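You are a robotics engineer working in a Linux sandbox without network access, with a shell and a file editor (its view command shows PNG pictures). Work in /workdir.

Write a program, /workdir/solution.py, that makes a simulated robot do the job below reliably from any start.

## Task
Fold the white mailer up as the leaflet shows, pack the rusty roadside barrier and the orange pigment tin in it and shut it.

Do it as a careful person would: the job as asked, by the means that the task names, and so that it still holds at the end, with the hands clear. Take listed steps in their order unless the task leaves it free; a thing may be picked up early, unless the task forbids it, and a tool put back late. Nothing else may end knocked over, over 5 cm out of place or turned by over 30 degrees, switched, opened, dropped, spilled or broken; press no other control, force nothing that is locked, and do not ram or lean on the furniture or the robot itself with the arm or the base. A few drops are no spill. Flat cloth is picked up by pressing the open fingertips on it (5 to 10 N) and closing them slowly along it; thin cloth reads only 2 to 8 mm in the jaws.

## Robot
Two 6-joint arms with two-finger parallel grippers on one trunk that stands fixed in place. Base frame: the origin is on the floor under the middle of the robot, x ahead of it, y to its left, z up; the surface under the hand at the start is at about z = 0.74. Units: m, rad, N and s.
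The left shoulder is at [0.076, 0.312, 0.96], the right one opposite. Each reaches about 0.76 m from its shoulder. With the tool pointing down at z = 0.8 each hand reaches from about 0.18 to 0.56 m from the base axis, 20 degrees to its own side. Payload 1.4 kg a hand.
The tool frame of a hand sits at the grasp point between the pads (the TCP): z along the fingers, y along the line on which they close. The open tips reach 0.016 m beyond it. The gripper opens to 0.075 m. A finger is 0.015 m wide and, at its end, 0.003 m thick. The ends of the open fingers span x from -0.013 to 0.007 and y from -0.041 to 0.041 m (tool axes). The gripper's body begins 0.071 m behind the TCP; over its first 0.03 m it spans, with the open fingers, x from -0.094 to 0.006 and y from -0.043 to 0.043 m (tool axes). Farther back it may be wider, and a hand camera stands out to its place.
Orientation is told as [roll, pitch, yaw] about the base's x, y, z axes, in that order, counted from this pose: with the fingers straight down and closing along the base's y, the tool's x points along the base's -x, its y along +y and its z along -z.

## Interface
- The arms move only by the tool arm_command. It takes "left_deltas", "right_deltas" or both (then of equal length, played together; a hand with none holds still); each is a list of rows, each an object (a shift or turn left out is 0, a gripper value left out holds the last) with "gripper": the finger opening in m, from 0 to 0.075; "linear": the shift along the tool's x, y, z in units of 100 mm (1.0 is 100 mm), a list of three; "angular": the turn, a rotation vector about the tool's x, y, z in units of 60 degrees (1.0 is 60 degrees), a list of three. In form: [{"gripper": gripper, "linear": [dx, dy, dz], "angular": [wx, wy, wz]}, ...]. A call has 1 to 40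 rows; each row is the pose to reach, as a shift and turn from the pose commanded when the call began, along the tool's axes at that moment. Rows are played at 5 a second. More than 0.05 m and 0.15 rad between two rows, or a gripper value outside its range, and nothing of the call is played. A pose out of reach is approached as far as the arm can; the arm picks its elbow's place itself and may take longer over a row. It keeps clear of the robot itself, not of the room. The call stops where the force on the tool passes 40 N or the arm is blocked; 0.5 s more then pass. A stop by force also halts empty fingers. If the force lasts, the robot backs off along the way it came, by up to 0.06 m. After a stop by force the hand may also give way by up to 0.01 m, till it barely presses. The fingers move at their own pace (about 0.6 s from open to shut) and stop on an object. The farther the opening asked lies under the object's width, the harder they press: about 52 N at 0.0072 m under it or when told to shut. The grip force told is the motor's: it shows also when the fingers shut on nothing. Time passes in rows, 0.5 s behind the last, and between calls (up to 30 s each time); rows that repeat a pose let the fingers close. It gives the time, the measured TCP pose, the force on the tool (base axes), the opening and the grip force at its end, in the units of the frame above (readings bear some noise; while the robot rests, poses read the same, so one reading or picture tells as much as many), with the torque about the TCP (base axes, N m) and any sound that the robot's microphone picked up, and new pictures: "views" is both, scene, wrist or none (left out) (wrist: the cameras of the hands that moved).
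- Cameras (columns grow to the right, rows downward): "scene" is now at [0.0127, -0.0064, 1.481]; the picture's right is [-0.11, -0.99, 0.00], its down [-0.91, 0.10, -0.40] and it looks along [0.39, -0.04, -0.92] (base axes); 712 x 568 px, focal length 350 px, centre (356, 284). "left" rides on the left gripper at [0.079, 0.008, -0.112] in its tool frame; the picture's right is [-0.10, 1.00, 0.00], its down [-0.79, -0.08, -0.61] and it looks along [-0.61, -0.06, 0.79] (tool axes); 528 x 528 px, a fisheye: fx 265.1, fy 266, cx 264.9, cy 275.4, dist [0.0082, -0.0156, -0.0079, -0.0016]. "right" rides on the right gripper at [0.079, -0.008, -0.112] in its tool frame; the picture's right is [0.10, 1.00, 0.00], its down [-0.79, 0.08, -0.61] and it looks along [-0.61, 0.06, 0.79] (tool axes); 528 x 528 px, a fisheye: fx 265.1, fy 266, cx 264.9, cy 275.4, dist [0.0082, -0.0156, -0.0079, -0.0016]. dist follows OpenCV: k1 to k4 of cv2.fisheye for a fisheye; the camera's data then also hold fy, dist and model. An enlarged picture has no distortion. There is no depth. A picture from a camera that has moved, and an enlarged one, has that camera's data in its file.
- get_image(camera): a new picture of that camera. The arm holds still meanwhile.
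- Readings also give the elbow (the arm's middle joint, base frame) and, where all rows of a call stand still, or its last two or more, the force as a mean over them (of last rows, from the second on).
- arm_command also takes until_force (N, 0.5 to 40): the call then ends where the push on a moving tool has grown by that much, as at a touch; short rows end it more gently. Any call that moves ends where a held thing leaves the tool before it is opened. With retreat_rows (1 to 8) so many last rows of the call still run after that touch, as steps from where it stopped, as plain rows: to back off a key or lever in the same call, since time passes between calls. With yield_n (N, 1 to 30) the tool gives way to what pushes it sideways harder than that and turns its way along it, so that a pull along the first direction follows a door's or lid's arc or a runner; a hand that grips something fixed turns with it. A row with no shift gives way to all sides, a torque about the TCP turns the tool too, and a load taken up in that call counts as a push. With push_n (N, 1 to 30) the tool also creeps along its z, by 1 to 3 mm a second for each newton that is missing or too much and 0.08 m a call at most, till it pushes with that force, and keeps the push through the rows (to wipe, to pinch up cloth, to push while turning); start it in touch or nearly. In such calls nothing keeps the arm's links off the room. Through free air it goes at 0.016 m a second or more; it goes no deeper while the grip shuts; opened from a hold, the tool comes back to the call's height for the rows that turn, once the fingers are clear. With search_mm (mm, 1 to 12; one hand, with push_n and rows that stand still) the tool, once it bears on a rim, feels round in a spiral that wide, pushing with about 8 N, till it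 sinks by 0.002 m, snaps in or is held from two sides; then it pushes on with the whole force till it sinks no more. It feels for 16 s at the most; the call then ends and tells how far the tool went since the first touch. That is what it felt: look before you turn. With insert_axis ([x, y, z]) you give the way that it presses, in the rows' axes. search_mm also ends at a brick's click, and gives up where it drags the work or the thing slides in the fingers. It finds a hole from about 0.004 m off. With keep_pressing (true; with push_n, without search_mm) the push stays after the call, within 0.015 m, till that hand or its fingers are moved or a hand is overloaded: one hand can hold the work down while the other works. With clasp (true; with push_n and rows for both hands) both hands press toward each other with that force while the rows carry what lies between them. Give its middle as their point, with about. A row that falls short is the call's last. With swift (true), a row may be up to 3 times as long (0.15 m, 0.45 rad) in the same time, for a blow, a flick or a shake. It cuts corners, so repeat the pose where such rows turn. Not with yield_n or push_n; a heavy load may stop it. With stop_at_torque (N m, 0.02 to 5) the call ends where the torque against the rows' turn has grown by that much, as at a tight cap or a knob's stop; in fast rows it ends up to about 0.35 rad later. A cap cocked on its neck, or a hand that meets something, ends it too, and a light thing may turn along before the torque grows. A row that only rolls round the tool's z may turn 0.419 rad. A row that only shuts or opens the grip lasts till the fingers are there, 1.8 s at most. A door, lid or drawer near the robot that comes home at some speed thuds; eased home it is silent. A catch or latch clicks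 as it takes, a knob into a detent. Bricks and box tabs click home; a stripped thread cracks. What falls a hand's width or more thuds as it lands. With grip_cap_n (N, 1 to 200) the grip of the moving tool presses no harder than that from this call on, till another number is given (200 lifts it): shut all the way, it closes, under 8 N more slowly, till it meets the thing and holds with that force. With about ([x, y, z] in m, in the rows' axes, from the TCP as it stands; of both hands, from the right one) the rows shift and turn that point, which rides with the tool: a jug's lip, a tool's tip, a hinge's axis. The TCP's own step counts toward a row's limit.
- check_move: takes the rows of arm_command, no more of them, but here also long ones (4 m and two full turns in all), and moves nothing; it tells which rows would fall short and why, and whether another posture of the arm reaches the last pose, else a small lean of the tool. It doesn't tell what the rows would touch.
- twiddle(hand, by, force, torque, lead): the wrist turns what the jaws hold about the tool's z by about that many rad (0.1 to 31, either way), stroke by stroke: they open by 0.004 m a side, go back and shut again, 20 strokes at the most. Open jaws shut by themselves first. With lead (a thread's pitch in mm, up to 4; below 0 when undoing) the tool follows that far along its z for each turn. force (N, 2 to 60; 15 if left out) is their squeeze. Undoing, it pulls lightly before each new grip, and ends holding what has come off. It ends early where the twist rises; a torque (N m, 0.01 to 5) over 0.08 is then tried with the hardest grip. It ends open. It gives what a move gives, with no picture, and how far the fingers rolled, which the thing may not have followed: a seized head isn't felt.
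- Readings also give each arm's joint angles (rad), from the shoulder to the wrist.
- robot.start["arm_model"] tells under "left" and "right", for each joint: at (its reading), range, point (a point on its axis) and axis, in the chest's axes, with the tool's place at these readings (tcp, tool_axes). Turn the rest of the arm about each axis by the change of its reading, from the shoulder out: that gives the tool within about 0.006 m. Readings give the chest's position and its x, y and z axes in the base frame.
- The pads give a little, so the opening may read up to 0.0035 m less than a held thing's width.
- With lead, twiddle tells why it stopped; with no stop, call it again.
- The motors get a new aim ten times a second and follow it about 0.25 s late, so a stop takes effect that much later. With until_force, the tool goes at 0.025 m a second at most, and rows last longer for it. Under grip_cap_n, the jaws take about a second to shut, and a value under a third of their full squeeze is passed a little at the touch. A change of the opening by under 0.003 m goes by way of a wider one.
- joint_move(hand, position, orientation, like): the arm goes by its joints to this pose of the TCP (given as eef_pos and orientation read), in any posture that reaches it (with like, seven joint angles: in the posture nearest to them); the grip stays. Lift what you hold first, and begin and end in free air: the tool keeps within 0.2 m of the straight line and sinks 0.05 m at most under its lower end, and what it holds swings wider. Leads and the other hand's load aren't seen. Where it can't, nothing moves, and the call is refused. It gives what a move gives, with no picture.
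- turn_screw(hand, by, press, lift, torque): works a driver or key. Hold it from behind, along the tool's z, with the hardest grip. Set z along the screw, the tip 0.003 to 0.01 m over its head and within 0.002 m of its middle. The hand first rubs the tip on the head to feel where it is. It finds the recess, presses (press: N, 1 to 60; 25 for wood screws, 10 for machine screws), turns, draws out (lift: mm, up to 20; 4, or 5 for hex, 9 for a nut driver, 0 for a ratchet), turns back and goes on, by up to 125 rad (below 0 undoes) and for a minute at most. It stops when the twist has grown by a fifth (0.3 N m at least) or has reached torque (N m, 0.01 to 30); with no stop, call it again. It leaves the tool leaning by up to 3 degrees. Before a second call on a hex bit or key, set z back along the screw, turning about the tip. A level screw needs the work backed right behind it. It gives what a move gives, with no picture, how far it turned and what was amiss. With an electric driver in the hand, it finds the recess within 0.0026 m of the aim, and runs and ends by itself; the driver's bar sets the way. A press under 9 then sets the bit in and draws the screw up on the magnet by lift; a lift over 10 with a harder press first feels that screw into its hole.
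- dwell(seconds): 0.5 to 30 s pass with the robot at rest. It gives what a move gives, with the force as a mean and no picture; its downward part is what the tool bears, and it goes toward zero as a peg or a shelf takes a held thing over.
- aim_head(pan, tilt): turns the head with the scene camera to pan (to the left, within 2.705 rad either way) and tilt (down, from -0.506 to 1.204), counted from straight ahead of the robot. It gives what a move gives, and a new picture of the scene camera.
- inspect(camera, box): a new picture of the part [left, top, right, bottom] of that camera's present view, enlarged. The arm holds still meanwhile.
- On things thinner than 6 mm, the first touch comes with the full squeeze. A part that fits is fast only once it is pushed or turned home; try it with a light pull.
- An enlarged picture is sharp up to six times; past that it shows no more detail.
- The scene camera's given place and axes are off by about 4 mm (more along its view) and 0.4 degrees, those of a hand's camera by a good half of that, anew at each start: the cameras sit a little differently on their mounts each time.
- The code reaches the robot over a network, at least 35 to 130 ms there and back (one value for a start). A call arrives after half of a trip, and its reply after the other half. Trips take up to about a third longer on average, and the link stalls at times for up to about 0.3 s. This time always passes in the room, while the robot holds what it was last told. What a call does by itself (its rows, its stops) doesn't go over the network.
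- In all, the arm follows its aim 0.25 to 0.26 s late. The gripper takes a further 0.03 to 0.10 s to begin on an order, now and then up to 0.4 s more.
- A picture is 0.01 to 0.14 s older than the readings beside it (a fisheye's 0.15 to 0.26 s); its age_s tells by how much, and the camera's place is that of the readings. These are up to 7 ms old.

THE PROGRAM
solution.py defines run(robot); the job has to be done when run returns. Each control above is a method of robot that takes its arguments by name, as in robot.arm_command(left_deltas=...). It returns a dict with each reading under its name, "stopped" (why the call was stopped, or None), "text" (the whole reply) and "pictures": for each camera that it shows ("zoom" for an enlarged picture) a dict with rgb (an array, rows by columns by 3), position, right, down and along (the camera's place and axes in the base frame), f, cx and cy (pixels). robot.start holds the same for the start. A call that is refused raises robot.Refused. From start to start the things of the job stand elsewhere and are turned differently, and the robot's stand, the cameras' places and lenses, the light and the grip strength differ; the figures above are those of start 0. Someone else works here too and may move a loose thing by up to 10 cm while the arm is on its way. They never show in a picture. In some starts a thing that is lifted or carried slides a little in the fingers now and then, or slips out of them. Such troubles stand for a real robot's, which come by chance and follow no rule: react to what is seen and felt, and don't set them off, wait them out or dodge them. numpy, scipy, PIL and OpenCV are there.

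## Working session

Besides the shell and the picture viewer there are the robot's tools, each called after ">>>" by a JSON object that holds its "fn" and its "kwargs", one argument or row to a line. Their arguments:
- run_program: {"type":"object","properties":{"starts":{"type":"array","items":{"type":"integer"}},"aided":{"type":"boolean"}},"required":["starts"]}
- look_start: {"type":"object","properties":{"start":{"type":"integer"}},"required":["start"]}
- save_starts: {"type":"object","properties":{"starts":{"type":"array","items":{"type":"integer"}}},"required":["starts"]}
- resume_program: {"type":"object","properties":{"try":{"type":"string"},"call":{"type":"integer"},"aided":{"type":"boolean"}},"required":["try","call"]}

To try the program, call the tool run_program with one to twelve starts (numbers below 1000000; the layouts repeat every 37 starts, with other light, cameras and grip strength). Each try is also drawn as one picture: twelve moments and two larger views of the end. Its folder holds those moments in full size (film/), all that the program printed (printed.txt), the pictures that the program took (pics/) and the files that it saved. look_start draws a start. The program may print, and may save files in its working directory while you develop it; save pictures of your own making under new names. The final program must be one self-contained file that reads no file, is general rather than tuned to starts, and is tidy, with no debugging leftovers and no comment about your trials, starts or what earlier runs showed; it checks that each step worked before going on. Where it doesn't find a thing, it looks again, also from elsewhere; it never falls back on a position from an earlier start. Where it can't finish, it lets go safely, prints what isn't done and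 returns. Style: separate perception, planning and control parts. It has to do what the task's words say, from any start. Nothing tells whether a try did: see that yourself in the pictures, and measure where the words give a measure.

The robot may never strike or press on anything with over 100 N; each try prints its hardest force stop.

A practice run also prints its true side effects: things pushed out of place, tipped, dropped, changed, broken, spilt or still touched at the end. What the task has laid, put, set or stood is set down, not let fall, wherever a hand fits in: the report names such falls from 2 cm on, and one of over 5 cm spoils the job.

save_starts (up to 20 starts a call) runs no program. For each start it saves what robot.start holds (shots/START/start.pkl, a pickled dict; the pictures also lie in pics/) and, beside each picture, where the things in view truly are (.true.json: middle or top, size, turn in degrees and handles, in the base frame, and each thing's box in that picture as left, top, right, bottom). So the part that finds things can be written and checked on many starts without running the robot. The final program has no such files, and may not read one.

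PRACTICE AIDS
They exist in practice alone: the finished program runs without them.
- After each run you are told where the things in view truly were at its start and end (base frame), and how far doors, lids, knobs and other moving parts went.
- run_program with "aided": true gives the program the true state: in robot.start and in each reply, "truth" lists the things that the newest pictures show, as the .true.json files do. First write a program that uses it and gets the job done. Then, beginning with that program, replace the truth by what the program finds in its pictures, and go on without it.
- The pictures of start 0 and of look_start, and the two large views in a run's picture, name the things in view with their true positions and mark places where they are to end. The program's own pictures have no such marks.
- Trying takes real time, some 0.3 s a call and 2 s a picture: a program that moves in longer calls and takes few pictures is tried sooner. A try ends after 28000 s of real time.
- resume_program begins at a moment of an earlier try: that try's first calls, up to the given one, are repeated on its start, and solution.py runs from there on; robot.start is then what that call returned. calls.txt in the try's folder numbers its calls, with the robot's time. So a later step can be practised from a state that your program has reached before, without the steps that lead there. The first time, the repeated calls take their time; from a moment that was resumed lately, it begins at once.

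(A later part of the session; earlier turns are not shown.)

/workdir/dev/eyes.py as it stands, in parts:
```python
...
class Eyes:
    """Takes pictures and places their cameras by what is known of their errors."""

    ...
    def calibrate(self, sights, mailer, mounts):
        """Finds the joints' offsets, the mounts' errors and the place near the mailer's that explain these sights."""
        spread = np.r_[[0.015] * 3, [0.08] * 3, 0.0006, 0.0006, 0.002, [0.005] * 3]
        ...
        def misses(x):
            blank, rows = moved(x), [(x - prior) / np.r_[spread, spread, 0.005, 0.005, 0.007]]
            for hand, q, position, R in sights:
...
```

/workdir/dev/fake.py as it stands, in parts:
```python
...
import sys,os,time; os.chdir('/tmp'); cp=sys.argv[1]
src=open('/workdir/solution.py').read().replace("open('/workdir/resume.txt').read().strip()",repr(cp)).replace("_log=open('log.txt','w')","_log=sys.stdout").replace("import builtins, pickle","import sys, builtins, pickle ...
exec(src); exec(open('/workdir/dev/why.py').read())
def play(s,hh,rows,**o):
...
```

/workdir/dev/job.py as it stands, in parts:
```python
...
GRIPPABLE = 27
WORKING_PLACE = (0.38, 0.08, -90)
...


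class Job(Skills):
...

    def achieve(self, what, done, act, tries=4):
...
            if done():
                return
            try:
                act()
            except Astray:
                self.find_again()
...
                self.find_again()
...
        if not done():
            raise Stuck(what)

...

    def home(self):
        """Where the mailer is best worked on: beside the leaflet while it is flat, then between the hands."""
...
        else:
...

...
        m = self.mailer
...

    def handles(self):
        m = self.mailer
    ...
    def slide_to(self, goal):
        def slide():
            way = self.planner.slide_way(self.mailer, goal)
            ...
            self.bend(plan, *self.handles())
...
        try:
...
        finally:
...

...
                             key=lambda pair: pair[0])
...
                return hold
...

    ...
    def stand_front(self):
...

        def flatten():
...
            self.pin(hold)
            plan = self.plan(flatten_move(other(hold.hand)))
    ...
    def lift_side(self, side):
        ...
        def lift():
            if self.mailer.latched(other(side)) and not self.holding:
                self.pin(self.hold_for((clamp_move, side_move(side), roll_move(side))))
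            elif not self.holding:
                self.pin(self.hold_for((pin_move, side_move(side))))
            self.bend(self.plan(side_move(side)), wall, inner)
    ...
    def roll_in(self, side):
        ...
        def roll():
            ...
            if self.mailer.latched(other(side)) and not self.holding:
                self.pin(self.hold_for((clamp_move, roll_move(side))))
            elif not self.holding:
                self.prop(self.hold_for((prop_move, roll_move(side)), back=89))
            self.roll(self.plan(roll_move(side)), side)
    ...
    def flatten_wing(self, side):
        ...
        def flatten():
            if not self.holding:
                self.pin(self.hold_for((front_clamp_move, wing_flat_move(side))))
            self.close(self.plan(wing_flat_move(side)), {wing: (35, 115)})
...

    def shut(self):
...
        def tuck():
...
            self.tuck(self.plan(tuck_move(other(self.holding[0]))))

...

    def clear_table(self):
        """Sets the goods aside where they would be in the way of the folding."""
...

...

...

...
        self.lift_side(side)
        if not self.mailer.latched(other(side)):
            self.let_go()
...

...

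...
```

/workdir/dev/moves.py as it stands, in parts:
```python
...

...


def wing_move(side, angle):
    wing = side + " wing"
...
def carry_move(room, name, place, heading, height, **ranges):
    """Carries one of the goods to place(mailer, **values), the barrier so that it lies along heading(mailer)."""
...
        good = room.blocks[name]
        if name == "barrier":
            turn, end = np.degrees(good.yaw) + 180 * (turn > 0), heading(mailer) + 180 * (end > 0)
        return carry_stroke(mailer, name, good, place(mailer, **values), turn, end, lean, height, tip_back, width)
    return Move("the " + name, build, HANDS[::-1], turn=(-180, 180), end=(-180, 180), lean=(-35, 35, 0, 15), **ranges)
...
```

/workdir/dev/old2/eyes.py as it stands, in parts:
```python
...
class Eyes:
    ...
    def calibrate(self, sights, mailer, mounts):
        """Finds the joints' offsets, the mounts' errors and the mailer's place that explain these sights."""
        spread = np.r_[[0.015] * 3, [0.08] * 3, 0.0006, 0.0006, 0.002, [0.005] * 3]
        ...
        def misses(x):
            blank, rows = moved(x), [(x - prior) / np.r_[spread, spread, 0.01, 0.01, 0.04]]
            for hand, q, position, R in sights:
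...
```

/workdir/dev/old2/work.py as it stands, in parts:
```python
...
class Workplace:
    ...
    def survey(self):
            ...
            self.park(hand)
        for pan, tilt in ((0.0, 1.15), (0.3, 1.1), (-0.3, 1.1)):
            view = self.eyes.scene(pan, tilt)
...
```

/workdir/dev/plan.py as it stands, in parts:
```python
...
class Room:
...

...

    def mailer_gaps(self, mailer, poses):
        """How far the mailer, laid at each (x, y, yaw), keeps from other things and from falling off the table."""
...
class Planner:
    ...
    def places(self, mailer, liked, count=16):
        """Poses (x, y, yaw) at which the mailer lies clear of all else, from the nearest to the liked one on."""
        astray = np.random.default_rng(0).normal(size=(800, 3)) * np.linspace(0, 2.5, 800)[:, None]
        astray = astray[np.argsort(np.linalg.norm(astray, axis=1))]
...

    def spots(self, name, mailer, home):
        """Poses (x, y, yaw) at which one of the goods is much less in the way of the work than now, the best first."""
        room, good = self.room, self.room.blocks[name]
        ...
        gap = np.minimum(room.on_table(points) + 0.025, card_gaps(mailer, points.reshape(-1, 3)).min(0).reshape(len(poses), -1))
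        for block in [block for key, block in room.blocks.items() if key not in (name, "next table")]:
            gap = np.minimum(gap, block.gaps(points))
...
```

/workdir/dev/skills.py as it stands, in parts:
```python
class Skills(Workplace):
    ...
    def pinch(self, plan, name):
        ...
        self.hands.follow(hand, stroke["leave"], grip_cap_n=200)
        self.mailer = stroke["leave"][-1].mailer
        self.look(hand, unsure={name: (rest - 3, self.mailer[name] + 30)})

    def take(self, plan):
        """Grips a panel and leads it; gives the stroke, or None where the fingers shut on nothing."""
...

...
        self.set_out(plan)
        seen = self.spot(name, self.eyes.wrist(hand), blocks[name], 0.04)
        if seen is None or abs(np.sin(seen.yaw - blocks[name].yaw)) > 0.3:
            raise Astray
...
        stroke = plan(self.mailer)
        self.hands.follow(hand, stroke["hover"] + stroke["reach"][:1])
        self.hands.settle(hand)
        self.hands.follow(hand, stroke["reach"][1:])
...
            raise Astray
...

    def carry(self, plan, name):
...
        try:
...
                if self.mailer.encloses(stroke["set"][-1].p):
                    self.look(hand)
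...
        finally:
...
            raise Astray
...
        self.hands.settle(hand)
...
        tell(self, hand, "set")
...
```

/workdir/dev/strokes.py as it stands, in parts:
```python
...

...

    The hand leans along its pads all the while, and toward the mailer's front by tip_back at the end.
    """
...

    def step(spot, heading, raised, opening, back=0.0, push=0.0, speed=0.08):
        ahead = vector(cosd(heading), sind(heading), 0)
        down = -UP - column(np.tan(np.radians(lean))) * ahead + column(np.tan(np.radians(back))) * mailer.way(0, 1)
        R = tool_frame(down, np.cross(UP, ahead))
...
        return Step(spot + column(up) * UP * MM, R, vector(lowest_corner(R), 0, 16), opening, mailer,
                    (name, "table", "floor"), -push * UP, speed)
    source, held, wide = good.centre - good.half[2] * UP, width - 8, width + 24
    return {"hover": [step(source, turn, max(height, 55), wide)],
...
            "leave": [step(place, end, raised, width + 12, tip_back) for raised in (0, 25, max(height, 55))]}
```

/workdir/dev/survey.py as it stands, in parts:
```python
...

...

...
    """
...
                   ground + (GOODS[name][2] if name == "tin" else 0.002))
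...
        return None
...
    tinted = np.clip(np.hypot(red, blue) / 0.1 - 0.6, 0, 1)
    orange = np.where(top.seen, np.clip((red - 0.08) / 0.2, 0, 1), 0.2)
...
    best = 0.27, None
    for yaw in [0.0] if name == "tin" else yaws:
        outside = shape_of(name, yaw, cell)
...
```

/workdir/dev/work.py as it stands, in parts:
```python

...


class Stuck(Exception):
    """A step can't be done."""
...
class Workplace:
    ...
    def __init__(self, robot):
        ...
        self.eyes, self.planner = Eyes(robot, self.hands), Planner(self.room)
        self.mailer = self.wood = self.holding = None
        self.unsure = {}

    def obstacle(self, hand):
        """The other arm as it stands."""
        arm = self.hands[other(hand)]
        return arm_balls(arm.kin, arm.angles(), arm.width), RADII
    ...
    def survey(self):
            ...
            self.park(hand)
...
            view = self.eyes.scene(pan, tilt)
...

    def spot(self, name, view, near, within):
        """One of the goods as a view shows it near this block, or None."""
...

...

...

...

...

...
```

```bash
cd /workdir
cat > /tmp/p.py <<'EOF'
from ed import *
cut('survey.py','def find_good(name','    tinted = np.clip','''def find_good(name, view, around, within, cell, ground, on_ground, yaws=np.radians(np.arange(0, 180, 4))):
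    """The barrier as a dark bar or the tin as an orange ring, so far at most from a place; None if it isn't there.

    It stands on a plain ground of this height; on_ground tells for places whether they belong to that.
    """
    top = Overhead(view, around - within - 0.09, around + within + 0.09, cell,
                   ground + (GOODS[name][2] if name == "tin" else 0.002))
    plain = top.seen & on_ground(vector(top.xy[..., 0], top.xy[..., 1], ground))
    places = plain & (np.abs(top.xy - around) < within).all(-1)
    if not places.any():
        return None
    light, red, blue = top.tones(np.median(top.colour[plain], 0))
''')
sub('survey.py','''    orange = np.where(top.seen, np.clip((red - 0.08) / 0.2, 0, 1), 0.2)
    dark = np.where(top.seen, np.clip(-light / 0.3, 0, 1) * np.clip(np.maximum(tinted, (-light - 0.45) / 0.25), 0, 1), 0.4)''','''    orange = np.where(top.seen, np.clip((red - 0.08) / 0.2, 0, 1), 0.2)
    dark = np.where(plain, np.clip(-light / 0.3, 0, 1) * np.clip(np.maximum(tinted, (-light - 0.45) / 0.25), 0, 1), 0.3)''')
sub('survey.py','''[0.0] if name == "tin" else np.radians(np.arange(0, 180, 4)) if yaws is None else yaws:''','''[0.0] if name == "tin" else yaws:''')
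cut('work.py','    def spot(self','    def look(self','''    def spot(self, name, view, near, within):
        """One of the goods as a view shows it near this block, or None."""
        inside = self.mailer.encloses(near.centre)
        ground = TABLE + CARD * inside, self.mailer.encloses if inside else self.room.bears
        rough = find_good(name, view, near.centre[:2], within, 0.002, *ground)
        return rough and find_good(name, view, rough.centre[:2], 0.006, 0.001, *ground, rough.yaw + np.radians(np.arange(-3, 4)))

    def find_goods(self, names):
        """Looks for these goods all over the table, with the hands out of the way."""
        room = self.room
        middle, within = np.array([room.near + 0.18, (room.right + room.left) / 2]), np.array([0.2, 0.46])
        for name in names:
            for pan, tilt in HEAD_TURNS:
                view, found = self.eyes.scene(pan, tilt), None
                if name in room.blocks:
                    found = self.spot(name, self.eyes.close_up(room.blocks[name].rim(), 50), room.blocks[name], 0.03)
                rough = None if found else find_good(name, view, middle, within, 0.002, TABLE, room.bears)
                found = found or (rough and self.spot(name, self.eyes.close_up(rough.rim(), 50), rough, 0.03))
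                if found:
                    room.blocks[name] = found
                    break
            else:
                raise Stuck(f"the {name} isn't to be seen")

    def blank_in_scene(self):
        """The flat blank as the scene camera alone places it, or None if it isn't where it was."""
        view = self.eyes.close_up(rim_of(self.mailer), 25)
        view.spread = np.array([0.001, 0.001, 0.006, 0.002, 0.002, 0.001])
        blank, agreed, expected = fit_mailer(self.mailer, [view], LOOSE, CUT_AT_START)
        return blank if agreed.sum() > 0.6 * expected.sum() else None

    def sight_blank(self, blank):
        """Looks at the flat blank with both hands from several sides, and learns their errors from its outline."""
        sights, mounts = [], {hand: np.zeros(3) for hand in HANDS}
        for hand in HANDS:
            measured = []
            for q in self.planner.lookouts(hand, self.mailer, 6):
                self.go(hand, q, OPEN)
                view, read = self.eyes.raw(hand)
                measured += [error for error in [self.eyes.learn_mount(hand, view, read)] if error is not None]
                mounts[hand] = np.median(measured or [np.zeros(3)], 0)
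                sight = self.eyes.sight(hand, view, read, self.mailer)
                if sight is not None:
                    sights.append(sight)
                    self.mailer = self.eyes.calibrate(sights, blank, mounts)
            self.park(hand)
        return sights

    def calibrate(self):
        """Learns the errors of both arms and all cameras; the blank has to lie still meanwhile."""
        for _ in range(4):
            blank = self.blank_in_scene()
            if blank is not None:
                self.mailer = blank
                sights, after = self.sight_blank(blank), self.blank_in_scene()
                if after is not None and np.abs(rim_of(after) - rim_of(blank)).max() < 0.005:
                    self.eyes.calibrate_head(self.mailer)
                    self.find_goods(GOODS)
                    return sights
            self.eyes.calibrate([], self.mailer, {hand: np.zeros(3) for hand in HANDS})
            self.survey()
        raise Stuck("the flat mailer doesn't lie still")

''')
sub('work.py','''for pan, tilt in ((0.0, 1.15), (0.3, 1.1), (-0.3, 1.1)):''','''for pan, tilt in HEAD_TURNS:''')
sub('work.py','''for pan, tilt in ((0.0, 1.15), (0.3, 1.1), (-0.3, 1.1), (0.0, 1.15)):''','''for pan, tilt in HEAD_TURNS:''')
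sub('work.py','''        self.find_goods(GOODS)

    def spot''','''
    def spot''')
sub('work.py','class Stuck(Exception):','HEAD_TURNS = (0.0, 1.15), (0.3, 1.1), (-0.3, 1.1), (0.0, 1.2)\n\n\nclass Stuck(Exception):')
sub('eyes.py','np.r_[spread, spread, 0.01, 0.01, 0.04]','np.r_[spread, spread, 0.005, 0.005, 0.007]')
sub('eyes.py','''Finds the joints' offsets, the mounts' errors and the mailer's place that explain these sights."""''','''Finds the joints' offsets, the mounts' errors and the place near the mailer's that explain these sights."""''')
sub('plan.py','''    def mailer_gaps(self''','''    def bears(self, points):
        return self.on_table(points) > 0

    def mailer_gaps(self''')
sub('plan.py','''astray = self.random.normal(size=(800, 3)) * np.linspace''','''astray = np.random.default_rng(0).normal(size=(800, 3)) * np.linspace''')
cut('work.py','''            unsure = {**{name: (self.mailer[name] - 20''','''            if best[1] is not None''','''            for state, unsure in self.possible_states():
                for guess in find_mailer(view, self.wood, state, 3):
                    mailer, agreed, expected = self.eyes.track(guess, [self.eyes.close_up(rim_of(guess))], unsure, LOOSE)
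                    best = max(best, (agreed.sum() / max(expected.sum(), 50), mailer), key=lambda pair: pair[0])
                    if best[0] > 0.75:
                        break
''')
sub('work.py','''    def find_again(self):''','''    def possible_states(self):
        """What the mailer may be like once no hand holds it: states, each with the angles between which creases may be."""
        m = self.mailer
        if m.locked() and m["lid"] > 25:
            return [(m.lid_at(8, 90), {"lid": (65, 98)}), (m.lid_at(45, 58), {"lid": (5, 75), "flap": (40, 85)})]
        loose = {name: (sprung_back(m[name]) - 12, m[name] + 20) for name in list(INDEX)[1:] if m[name] > 10}
        return [(m, {name: span for name in INDEX if (span := self.unsure.get(name, loose.get(name)))})]

    def find_again(self):''')
cut('skills.py','''        self.look_at_lid(hand)''','''    def carry''','''        self.mailer = stroke["leave"][-1].mailer
        self.look(hand, guesses=self.possible_states())

''')
cut('skills.py','    def carry',None,'''    def pick(self, plan, name):
        """Takes one of the goods where the hand's camera shows it; gives how wide it is in the fingers."""
        hand, blocks = plan.hand, self.room.blocks
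        self.set_out(plan)
        seen = self.spot(name, self.eyes.wrist(hand), blocks[name], 0.04)
        if seen is None or abs(np.sin(seen.yaw - blocks[name].yaw)) > 0.3:
            raise Astray
        blocks[name] = Block(seen.centre, GOODS[name], blocks[name].yaw + np.arctan(np.tan(seen.yaw - blocks[name].yaw)))
        stroke = plan(self.mailer)
        self.hands.follow(hand, stroke["hover"] + stroke["reach"][:1])
        self.hands.settle(hand)
        self.hands.follow(hand, stroke["reach"][1:])
        width = self.hands.squeeze(hand, 0, 25)
        tell(self, hand, "picked")
        if not 12 < width < GOODS[name][1] / MM + 5:
            raise Astray
        return width

    def carry(self, plan, name):
        """Sets one of the goods down elsewhere, or back where the way there fails, and looks where it stands."""
        hand, arm, blocks, width = plan.hand, self.hands[plan.hand], self.room.blocks, self.pick(plan, name)
        stroke, (p, R) = plan(self.mailer, width=width), arm.kin.forward(arm.angles())[:2]
        good, arrived = blocks.pop(name), False
        try:
            if self.hands.follow(hand, stroke["lift"]):
                self.go_to(hand, stroke["set"][0], (good.rim() - p) @ R)
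                if self.mailer.encloses(stroke["set"][-1].p):
                    self.look(hand)
                arrived = True
        finally:
            if not arrived and abs(arm.width - width) < 5:
                self.go_to(hand, stroke["lift"][-1], (good.rim() - p) @ R)
                self.hands.follow(hand, stroke["back"])
            blocks[name] = good
        if not arrived:
            raise Astray
        stroke = plan(self.mailer, width=width)
        self.hands.follow(hand, stroke["set"][:2])
        self.hands.settle(hand)
        self.hands.follow(hand, stroke["set"][2:])
        tell(self, hand, "set")
        p_set, R_set = arm.kin.forward(arm.angles())[:2]
        left = Block(p_set + R_set @ R.T @ (good.centre - p), GOODS[name])
        self.hands.squeeze(hand, stroke["leave"][0].opening)
        self.hands.follow(hand, stroke["leave"])
        seen = self.spot(name, self.eyes.wrist(hand), left, 0.03) or left
        print("  left at", left.centre, seen.centre, np.degrees(seen.yaw))
        blocks[name] = Block(seen.centre + arm.shift, GOODS[name], seen.yaw)
        if seen is left:
            raise Astray
''')
cut('strokes.py','def carry_stroke',None,'''def carry_stroke(mailer, name, good, place, turn, end, lean, height, tip_back=0.0, width=None):
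    """Takes one of the goods from above and sets it down at a place; turn and end are the hand's headings there.

    The hand leans along its pads all the while, and toward the mailer's front by tip_back at the end.
    """
    width, clear = width or GOODS[name][1] / MM, 4.0 * (name == "tin")

    def step(spot, heading, raised, opening, back=0.0, push=0.0, speed=0.08):
        ahead = vector(cosd(heading), sind(heading), 0)
        down = -UP - column(np.tan(np.radians(lean))) * ahead + column(np.tan(np.radians(back))) * mailer.way(0, 1)
        R = tool_frame(down, np.cross(UP, ahead))
        up = clear + raised + np.abs(R[..., 2, 1]) * width / 2
        return Step(spot + column(up) * UP * MM, R, vector(lowest_corner(R), 0, 16), opening, mailer,
                    (name, "table", "floor"), -push * UP, speed)
    source, held, wide = good.centre - good.half[2] * UP, width - 8, width + 24
    return {"hover": [step(source, turn, max(height, 55), wide)],
            "reach": [step(source, turn, 14, wide), step(source, turn, 0, wide, push=3.0 * (clear == 0), speed=0.03)],
            "lift": [step(source, turn, 8, held, speed=0.03), step(source, turn, height, held)],
            "back": [step(source, turn, 8, held), step(source, turn, 0, held, speed=0.02),
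                     step(source, turn, 0, wide), step(source, turn, height, wide)],
            "set": [step(place, end, height, held, tip_back), step(place, end, 10, held, tip_back, speed=0.05),
                    step(place, end, 0, held, tip_back, 1.0, 0.02)],
            "leave": [step(place, end, raised, width + 12, tip_back) for raised in (0, 25, max(height, 55))]}
''')
sub('moves.py','def build(mailer, turn, end, lean, tip_back=0.0, **values):\n        good = room.blocks[name]\n','def build(mailer, turn, end, lean, tip_back=0.0, width=None, **values):\n        good = goods[name] = room.blocks.get(name) or goods[name]\n')
sub('moves.py','''heading(mailer)."""\n''','''heading(mailer)."""\n    goods = {}\n\n''')
sub('moves.py','lean, height, tip_back)','lean, height, tip_back, width)')
sub('skills.py','good, arrived = blocks.pop(name), False','good, arrived = blocks[name], False')
sub('skills.py','''            blocks[name] = good
        if not arrived''','''        if not arrived''')
sub('moves.py','good = goods[name] = room.blocks.get(name) or goods[name]','good = room.blocks[name]')
sub('moves.py','''"""\n    goods = {}\n\n''','''"""\n''')
sub('skills.py','''self.go_to(hand, stroke["set"][0], (good.rim() - p) @ R)''','''self.go_to(hand, stroke["set"][0], load)''')
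sub('skills.py','''self.go_to(hand, stroke["lift"][-1], (good.rim() - p) @ R)''','''self.go_to(hand, stroke["lift"][-1], load)''')
sub('skills.py','good, arrived = blocks[name], False','good, arrived = blocks[name], False\n        load = (good.rim() - p) @ R')
cut('job.py','    def achieve','    def handles','''    def achieve(self, what, done, act, tries=4):
        """Acts till the pictures show it done; where the hands find no way, the mailer is laid otherwise."""
        for attempt in range(tries):
            if done():
                return
            try:
                act()
            except Astray:
                self.find_again()
            except Stuck as trouble:
                print("  !! STUCK", trouble)
                self.find_again()
                self.lay_otherwise(attempt)
        if not done():
            raise Stuck(what)

    def lay_otherwise(self, attempt):
        places = [pose for pose in self.planner.places(self.mailer, self.home()) if not self.lies_at(pose)]
        if self.handles() and len(places) > attempt and not self.sliding:
            self.slide_to(places[attempt])

    def home(self):
        """Where the mailer is best worked on: beside the leaflet while it is flat, then between the hands."""
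        m, x = self.mailer, max(WORKING_PLACE[0], self.room.near + 0.075)
        if all(map(m.latched, HANDS)):
            liked = max(CLOSING_PLACE[0], self.room.near + 0.065), *CLOSING_PLACE[1:]
        else:
            liked = (x, *WORKING_PLACE[1:]) if m["back"] > 33 else (x - 0.02, self.room.left - 0.27, -88)
        return next(iter(self.planner.places(m, np.array(liked), 1)), np.array(liked))

    def lies_at(self, pose):
        m = self.mailer
        return np.linalg.norm(m.origin[:2] - pose[:2]) < 0.012 and abs((m.yaw - pose[2] + 180) % 360 - 180) < 4

''')
cut('job.py','''        def there():''','''        def slide():''','')
sub('job.py','''        self.achieve("the mailer can't be slid to where the hands reach it", there, slide, 6)''','''        self.sliding = True
        try:
            self.achieve("the mailer can't be slid to where the hands reach it", lambda: self.lies_at(goal), slide, 6)
        finally:
            self.sliding = False

    def hold_for(self, *choices, **changes):
        """The best plan for the other hand's hold; a choice is that hold's move and the moves to be made under it."""
        for again in (False, True):
            cost, hold = min((self.plan_hold(*choice, mailer=self.mailer.folded(changes)) for choice in choices),
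                             key=lambda pair: pair[0])
            if again or cost < 25 or self.lies_at(self.home()):
                return hold
            self.slide_to(self.home())''')
sub('job.py','class Job(Skills):\n','class Job(Skills):\n    sliding = False\n\n')
sub('job.py','WORKING_PLACE = (0.38, 0.08, -90)','WORKING_PLACE = (0.38, 0.08, -90)\nCLOSING_PLACE = (0.37, 0.0, -90)')
sub('job.py','''            _, hold = min((self.plan_hold(side_pin_move, flatten_move(hand)) for hand in HANDS), key=lambda pair: pair[0])
''','''            hold = self.hold_for(*((side_pin_move, flatten_move(hand)) for hand in HANDS))
''')
sub('job.py','self.plan_hold(clamp_move, side_move(side), roll_move(side))[1]','self.hold_for((clamp_move, side_move(side), roll_move(side)))')
sub('job.py','self.plan_hold(pin_move, side_move(side))[1]','self.hold_for((pin_move, side_move(side)))')
sub('job.py','self.plan_hold(clamp_move, roll_move(side))[1]','self.hold_for((clamp_move, roll_move(side)))')
sub('job.py','self.plan_hold(prop_move, roll_move(side), mailer=self.mailer.folded({"back": 89}))[1]','self.hold_for((prop_move, roll_move(side)), back=89)')
sub('job.py','self.plan_hold(front_clamp_move, wing_flat_move(side))[1]','self.hold_for((front_clamp_move, wing_flat_move(side)))')
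cut('job.py','    def shut(self)','    def clear_table','''    def shut(self):
        """Tucks the flap in and presses the lid home; a lid that came down with its flap outside is led up again."""
        def tuck():
            if self.mailer.ajar < 70:
                self.bend(self.reach(reopen_move()), "lid", "flap")
            self.crease("flap", flap_move(110), 45)
            self.pin(self.hold_for(*((backstop_move, tuck_move(hand)) for hand in HANDS)))
            self.tuck(self.plan(tuck_move(other(self.holding[0]))))

        def press():
            self.close(self.plan(shut_move()), {"lid": (65, 98)})
            pressed.append(self.mailer.ajar < 22)
        pressed = []
        self.achieve("the lid isn't tucked in", lambda: self.mailer.ajar < 25, tuck)
        self.achieve("the lid doesn't stay shut", lambda: any(pressed), press, 3)

''')
sub('moves.py','def wing_move','''def reopen_move():
    return bend_move("flap", [{}, {"lid": -15, "flap": 75}, {"lid": 5, "flap": 60}], 3.0, bearing=(0, 30))


def wing_move''')
add('job.py','''
    def fold_ends(self):
        self.lift_edges(HANDLES)
        for side in HANDS:
            self.fold_ear(side + " back ear", back_ear_move(side))
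        self.raise_back()

    def fold_front(self):
        self.slide_to(self.home())
        self.stand_front()
        for side in HANDS:
            self.fold_ear(side + " front ear", front_ear_move(side))

    def fold_side(self, side):
        self.lift_side(side)
        if not self.mailer.latched(other(side)):
            self.let_go()
        self.roll_in(side)

    def pack_goods(self):
        self.slide_to(self.home())
        for name in GOODS:
            self.pack(name)
        for name in GOODS:
            del self.room.blocks[name]

    def fold_wings(self):
        for side in HANDS:
            self.crease(side + " wing", wing_move(side, 100), 36)
        for side in HANDS:
            self.flatten_wing(side)

    def clear_hands(self):
        self.let_go()
        for hand in HANDS:
            self.withdraw(hand)
        for hand in sorted(HANDS, key=lambda hand: -self.hands[hand].place()[2]):
            self.park(hand)
''')
s=open('dev/job.py').read(); i=s.index('\n    def clear_hands'); open('dev/job.py','w').write(s[:i])
sub('work.py','''        self.holding = None
        for hand in HANDS:
            self.withdraw(hand)
        for hand in sorted(HANDS, key=lambda hand: -self.hands[hand].place()[2]):
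            self.park(hand)
''','''        self.clear_hands()
''')
sub('work.py','''    def possible_states(self):''','''    def let_go(self):
        """Ends the hold that one hand has on the mailer."""
        if self.holding:
            self.hands.follow(*self.holding)
        self.holding = None

    def clear_hands(self):
        working = other(self.holding[0]) if self.holding else HANDS[0]
        self.withdraw(working)
        self.let_go()
        self.withdraw(other(working))
        for hand in sorted(HANDS, key=lambda hand: -self.hands[hand].place()[2]):
            self.park(hand)

    def possible_states(self):''')
cut('skills.py','    def let_go','    def flatten','')
EOF
PYTHONPATH=dev python3 /tmp/p.py; cat > dev/e27.py <<'EOF'
EACH=False; RECOVER=True
def goods(J):
    print('  ',{k:(b.centre.round(3).tolist(),round(np.degrees(b.yaw))) for k,b in J.room.blocks.items() if k in GOODS},[(np.round(TR[k]['centre'],3).tolist(),TR[k]['yaw'],TR[k].get('tilt')) for k in ('rusty roadside barrier','orange pigment tin') if k in TR])
STAGES=[('sur',sur),('cal',cal),('aside',lambda J:(J.clear_table(),goods(J))),('edges',lambda J:J.lift_edges(HANDLES)),('ends',Job.fold_ends),('front',Job.fold_front),
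  ('right',lambda J:J.fold_side('right')),('left',lambda J:J.fold_side('left')),('pack',lambda J:(J.pack_goods(),goods(J))),('wings',Job.fold_wings),('shut',Job.shut),('end',lambda J:(J.clear_hands(),J.look()))]
def run(robot):
    stages(robot,Job,STAGES)
EOF
./mkd.sh e27; cat > dev/dry.py <<'EOF'
"""dry.py start [from-stage]: whole job with perfect arms on a saved layout"""
import sys,os,time,json; S=int(sys.argv[1]); os.makedirs(f'/tmp/dry{S}',exist_ok=True); os.chdir(f'/tmp/dry{S}')
src=open('/workdir/solution.py').read().replace("_log=open('log.txt','w')","_log=sys.stdout").replace("import builtins, pickle","import sys, builtins, pickle")
exec(src); exec(open('/workdir/dev/why.py').read()); register()
st=pickle.load(open(f'/workdir/shots/{S}/start.pkl','rb')); T={x['name']:x for x in json.load(open(f'/workdir/shots/{S}/pics/000_scene.true.json'))['things']}
class R: start=st; Refused=Exception
SPY=Spy(R)
def play(s,h,rows,**o):
    a=s[h]; *a.aim,a.opening=rows[-1]; a.adrift=False
    a.width={40:68}.get(round(a.opening),max(a.opening,3)) if not getattr(s,'has',0) else max(s.has,a.opening)
    a.measured=a.target-a.offsets-a.kin.sag(a.target)+a.kin.FLEX*a.torque; a.pose=a.kin.forward(a.measured)[:2]; SPY.t+=0.2*len(rows)+0.6; SPY.n+=1
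    s.clicks+=1; return True
Hands.play=play; tell=lambda *a:None; snap=tell; _print=print
def print(*a,**k):
    if not str(a[0]).startswith('  left at'): _print(*a,**k)
def look(s,*a,unsure=None,guesses=None):
    if guesses: s.mailer=guesses[0][0]
Job.look=look; Job.find_goods=lambda s,n:None; Job.spot=lambda s,n,v,near,w:Block(near.centre,GOODS[n],near.yaw if near.yaw or n=='tin' else s.byaw); Eyes.wrist=lambda s,h:None
Job.find_again=lambda s:(_print('  !! again'),s.clear_hands())
carry=Job.carry
def carry2(s,plan,name):
    s.hands.has=GOODS[name][1]/MM; y=plan(s.mailer)['set'][-1].R[:,1]; s.byaw=np.arctan2(-y[0],y[1])
    try: carry(s,plan,name)
    finally: s.hands.has=0
Job.carry=carry2
so=Job.set_out
def so2(s,plan):
    m=s.mailer; _print(f"{plan.move.what[4:].replace('edge of the ','^').replace('left ','L').replace('right ','R')}:{plan.hand[0].upper()}{plan.cost:.0f}",end=' ')
    if plan.cost>float(os.environ.get('WHY',1e9)): _print(f'@{m.origin[:2]} {m.yaw:.0f}\n'+why(s.planner,plan.hand,plan(m),s.obstacle(plan.hand) if s.holding else None))
    so(s,plan)
Job.set_out=so2
sl=Job.slide_to
def sl2(s,goal):
    if not s.lies_at(goal): _print(f'>({goal[0]:.2f},{goal[1]:.2f},{goal[2]:.0f})',end=' ')
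    sl(s,goal)
Job.slide_to=sl2
names=[n for n,_ in STAGES]
if len(sys.argv)>2:
    J=pickle.load(open(sys.argv[2]+'.pkl','rb')); first=names.index(sys.argv[2])+1; J.planner.random=np.random.default_rng(1)
else:
    J=Job(SPY); first=2; v=View(st['pictures']['scene']); top=Overhead(v,(0.1,-0.6),(0.95,0.75),0.005); J.wood=wood_colour(top); room=J.room
    room.near,room.far,room.right,room.left=tb=find_table(top,J.wood); room.far=room.near+0.59
    t=T['white mailer']; J.mailer=Mailer([0,0,0],np.eye(3)).laid(*t['centre'][:2],t['yaw'])
    room.blocks["next table"]=Block((0.6,room.right-0.33,TABLE),(0.8,0.6,0.18))
    lf=find_leaflet(top,J.wood,tb,covered_by(J.mailer,v,top,0.02))
    room.blocks['leaflet']=lf or leaflet_at(room.near+0.36,room.right+0.45,0.0)
    for n,k in (('barrier','rusty roadside barrier'),('tin','orange pigment tin')): room.blocks[n]=good_at(n,*T[k]['centre'][:2],np.radians(T[k]['yaw'])*(n=='barrier')+1e-6*(n=='barrier'))
    for h in HANDS: J.park(h)
J.hands.robot=J.eyes.robot=None; J.hands.reply=None; goods=lambda J:0; t0=time.time()
_print(f'#{S} table',np.round([J.room.near,J.room.right,J.room.left],2),est_line(J.mailer))
for n,f in STAGES[first:]:
    _print(f' {n}:',end=' ')
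    try: f(J)
    except Exception as e: _print('FAIL',repr(e) if isinstance(e,Stuck) else traceback.format_exc()[-700:],est_line(J.mailer)); break
    _print(f'[{time.time()-t0:.0f}s cpu, {SPY.t:.0f}s]'); pickle.dump(J,open(n+'.pkl','wb'))
EOF
cat dev/why.py | head -8; export OMP_NUM_THREADS=1 OPENBLAS_NUM_THREADS=1; (timeout 500 python3 dev/dry.py 2 > /tmp/d2.txt 2>&1 &  timeout 500 python3 dev/dry.py 7 > /tmp/d7.txt 2>&1; wait); cat /tmp/d2.txt /tmp/d7.txt
```

```text
def why(pl,hand,stroke,others=None):
    """per step: tightest joint, tightest gap"""
    kin=pl.kin[hand]; out=[]
    for part,steps in stroke.items():
        row=[]
        for s in steps:
            q,mg=kin.inverse(s.p,s.R); d=np.minimum(q-kin.LOW,kin.HIGH-q); j=d.argmin()
            b=arm_balls(kin,q,s.opening); g=pl.room.gaps(b,s.mailer,s.touch,others); i=g.argmin()
#2 table [ 0.27 -0.48  0.42]  @426,180,-42
 aside: tin:R0 [1s cpu, 23s]
 edges: ^front:L0 ^front:L0 ^Linner:L3 ^Linner:L1 ^Rback ear:L3 ^Rback ear:L3 ^Lback ear:L5 ^Lback ear:L5 ^Rinner:R8 ^Rinner:R8 [28s cpu, 253s]
 ends: >(0.36,0.15,-88) Linner:L0 Lback ear:L1 Rback ear:L4 Lback ear:L7 Lback ear:L0 [44s cpu, 337s]
 front: >(0.38,0.08,-90) Linner:L0 floor:L0 front wall:R0 Lfront ear:L0 Rfront ear:L2 [59s cpu, 429s]
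 right: floor:L2 Rinner:R1 Lback ear:L0 Rroll:R0 [69s cpu, 511s]
 left: Rwall:R154   !! STUCK no hand can get at the right wall
  !! again
>(0.36,0.08,-97) front:L0 >(0.38,0.08,-90) front:L0 Rwall:R181   !! STUCK no hand can get at the right wall
  !! again
>(0.37,0.12,-90) front:L0 >(0.38,0.08,-90) front:L0 Rwall:R167   !! STUCK no hand can get at the right wall
  !! again
>(0.37,0.08,-78) front:L0 >(0.38,0.08,-90) front:L0 Rwall:R152   !! STUCK no hand can get at the right wall
  !! again
>(0.40,0.10,-90) front:L0 FAIL Stuck("the left wall doesn't come up") front=90 back=90 Lfe=90 Lbe=88 Linner=54 Rfe=90 Rbe=90 Rwall=90 Rtop=90 Rinner=90 @401,103,-90
#7 table [ 0.2  -0.28  0.57]  @291,370,-86
 aside: barrier:R0 tin:R0 [1s cpu, 43s]
 edges: ^Rinner:L0 ^Rinner:L0 ^Rback ear:L0 ^Rback ear:L0 ^Lback ear:L0 ^Lback ear:L0 >(0.36,0.32,-87) Rinner:L0 ^front:L0 ^front:L0 ^Linner:L3 ^Linner:L1 [26s cpu, 250s]
 ends: Lback ear:L0 Rback ear:L4 Rback ear:L7 Lback ear:L2 [31s cpu, 311s]
 front: >(0.38,0.08,-90) Linner:L0 floor:L0 front wall:R0 Lfront ear:L0 Rfront ear:L2 [46s cpu, 408s]
 right: floor:L6 Rinner:R1 Lback ear:L0 Rroll:R0 [57s cpu, 491s]
 left: Rwall:R154   !! STUCK no hand can get at the right wall
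  !! again
>(0.36,0.08,-97) front:L0 >(0.38,0.08,-90) front:L0 Rwall:R167   !! STUCK no hand can get at the right wall
  !! again
>(0.37,0.12,-90) front:L0 >(0.38,0.08,-90) front:L0 Rwall:R152   !! STUCK no hand can get at the right wall
  !! again
>(0.37,0.08,-78) front:L0 >(0.38,0.08,-90) front:L0 Rwall:R137   !! STUCK no hand can get at the right wall
  !! again
>(0.40,0.10,-90) front:L0 FAIL Stuck("the left wall doesn't come up") front=90 back=90 Lfe=90 Lbe=88 Linner=54 Rfe=90 Rbe=90 Rwall=90 Rtop=90 Rinner=90 @401,103,-90
```

```bash
cd /workdir; wc -l dev/*.py | tail -40
```

```text
     7 dev/e27.py
     7 dev/ed.py
    20 dev/evl.py
   145 dev/eyes.py
    24 dev/fake.py
   233 dev/job.py
    30 dev/lib.py
   176 dev/model.py
    12 dev/mont.py
   190 dev/moves.py
   286 dev/plan.py
   190 dev/skills.py
   278 dev/strokes.py
   144 dev/survey.py
    18 dev/t10.py
    28 dev/t11.py
     8 dev/t12.py
    15 dev/t13.py
    13 dev/t14.py
    22 dev/t15.py
    22 dev/t16.py
    10 dev/t17.py
    27 dev/t18.py
     9 dev/t19.py
    28 dev/t20.py
    30 dev/t21.py
    42 dev/t22.py
    22 dev/t23.py
    14 dev/t24.py
    12 dev/t25.py
     7 dev/t26.py
    14 dev/t27.py
     8 dev/t9.py
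    15 dev/top.py
     8 dev/undef.py
    20 dev/util.py
   226 dev/vision.py
    19 dev/why.py
   231 dev/work.py
  3315 total
```

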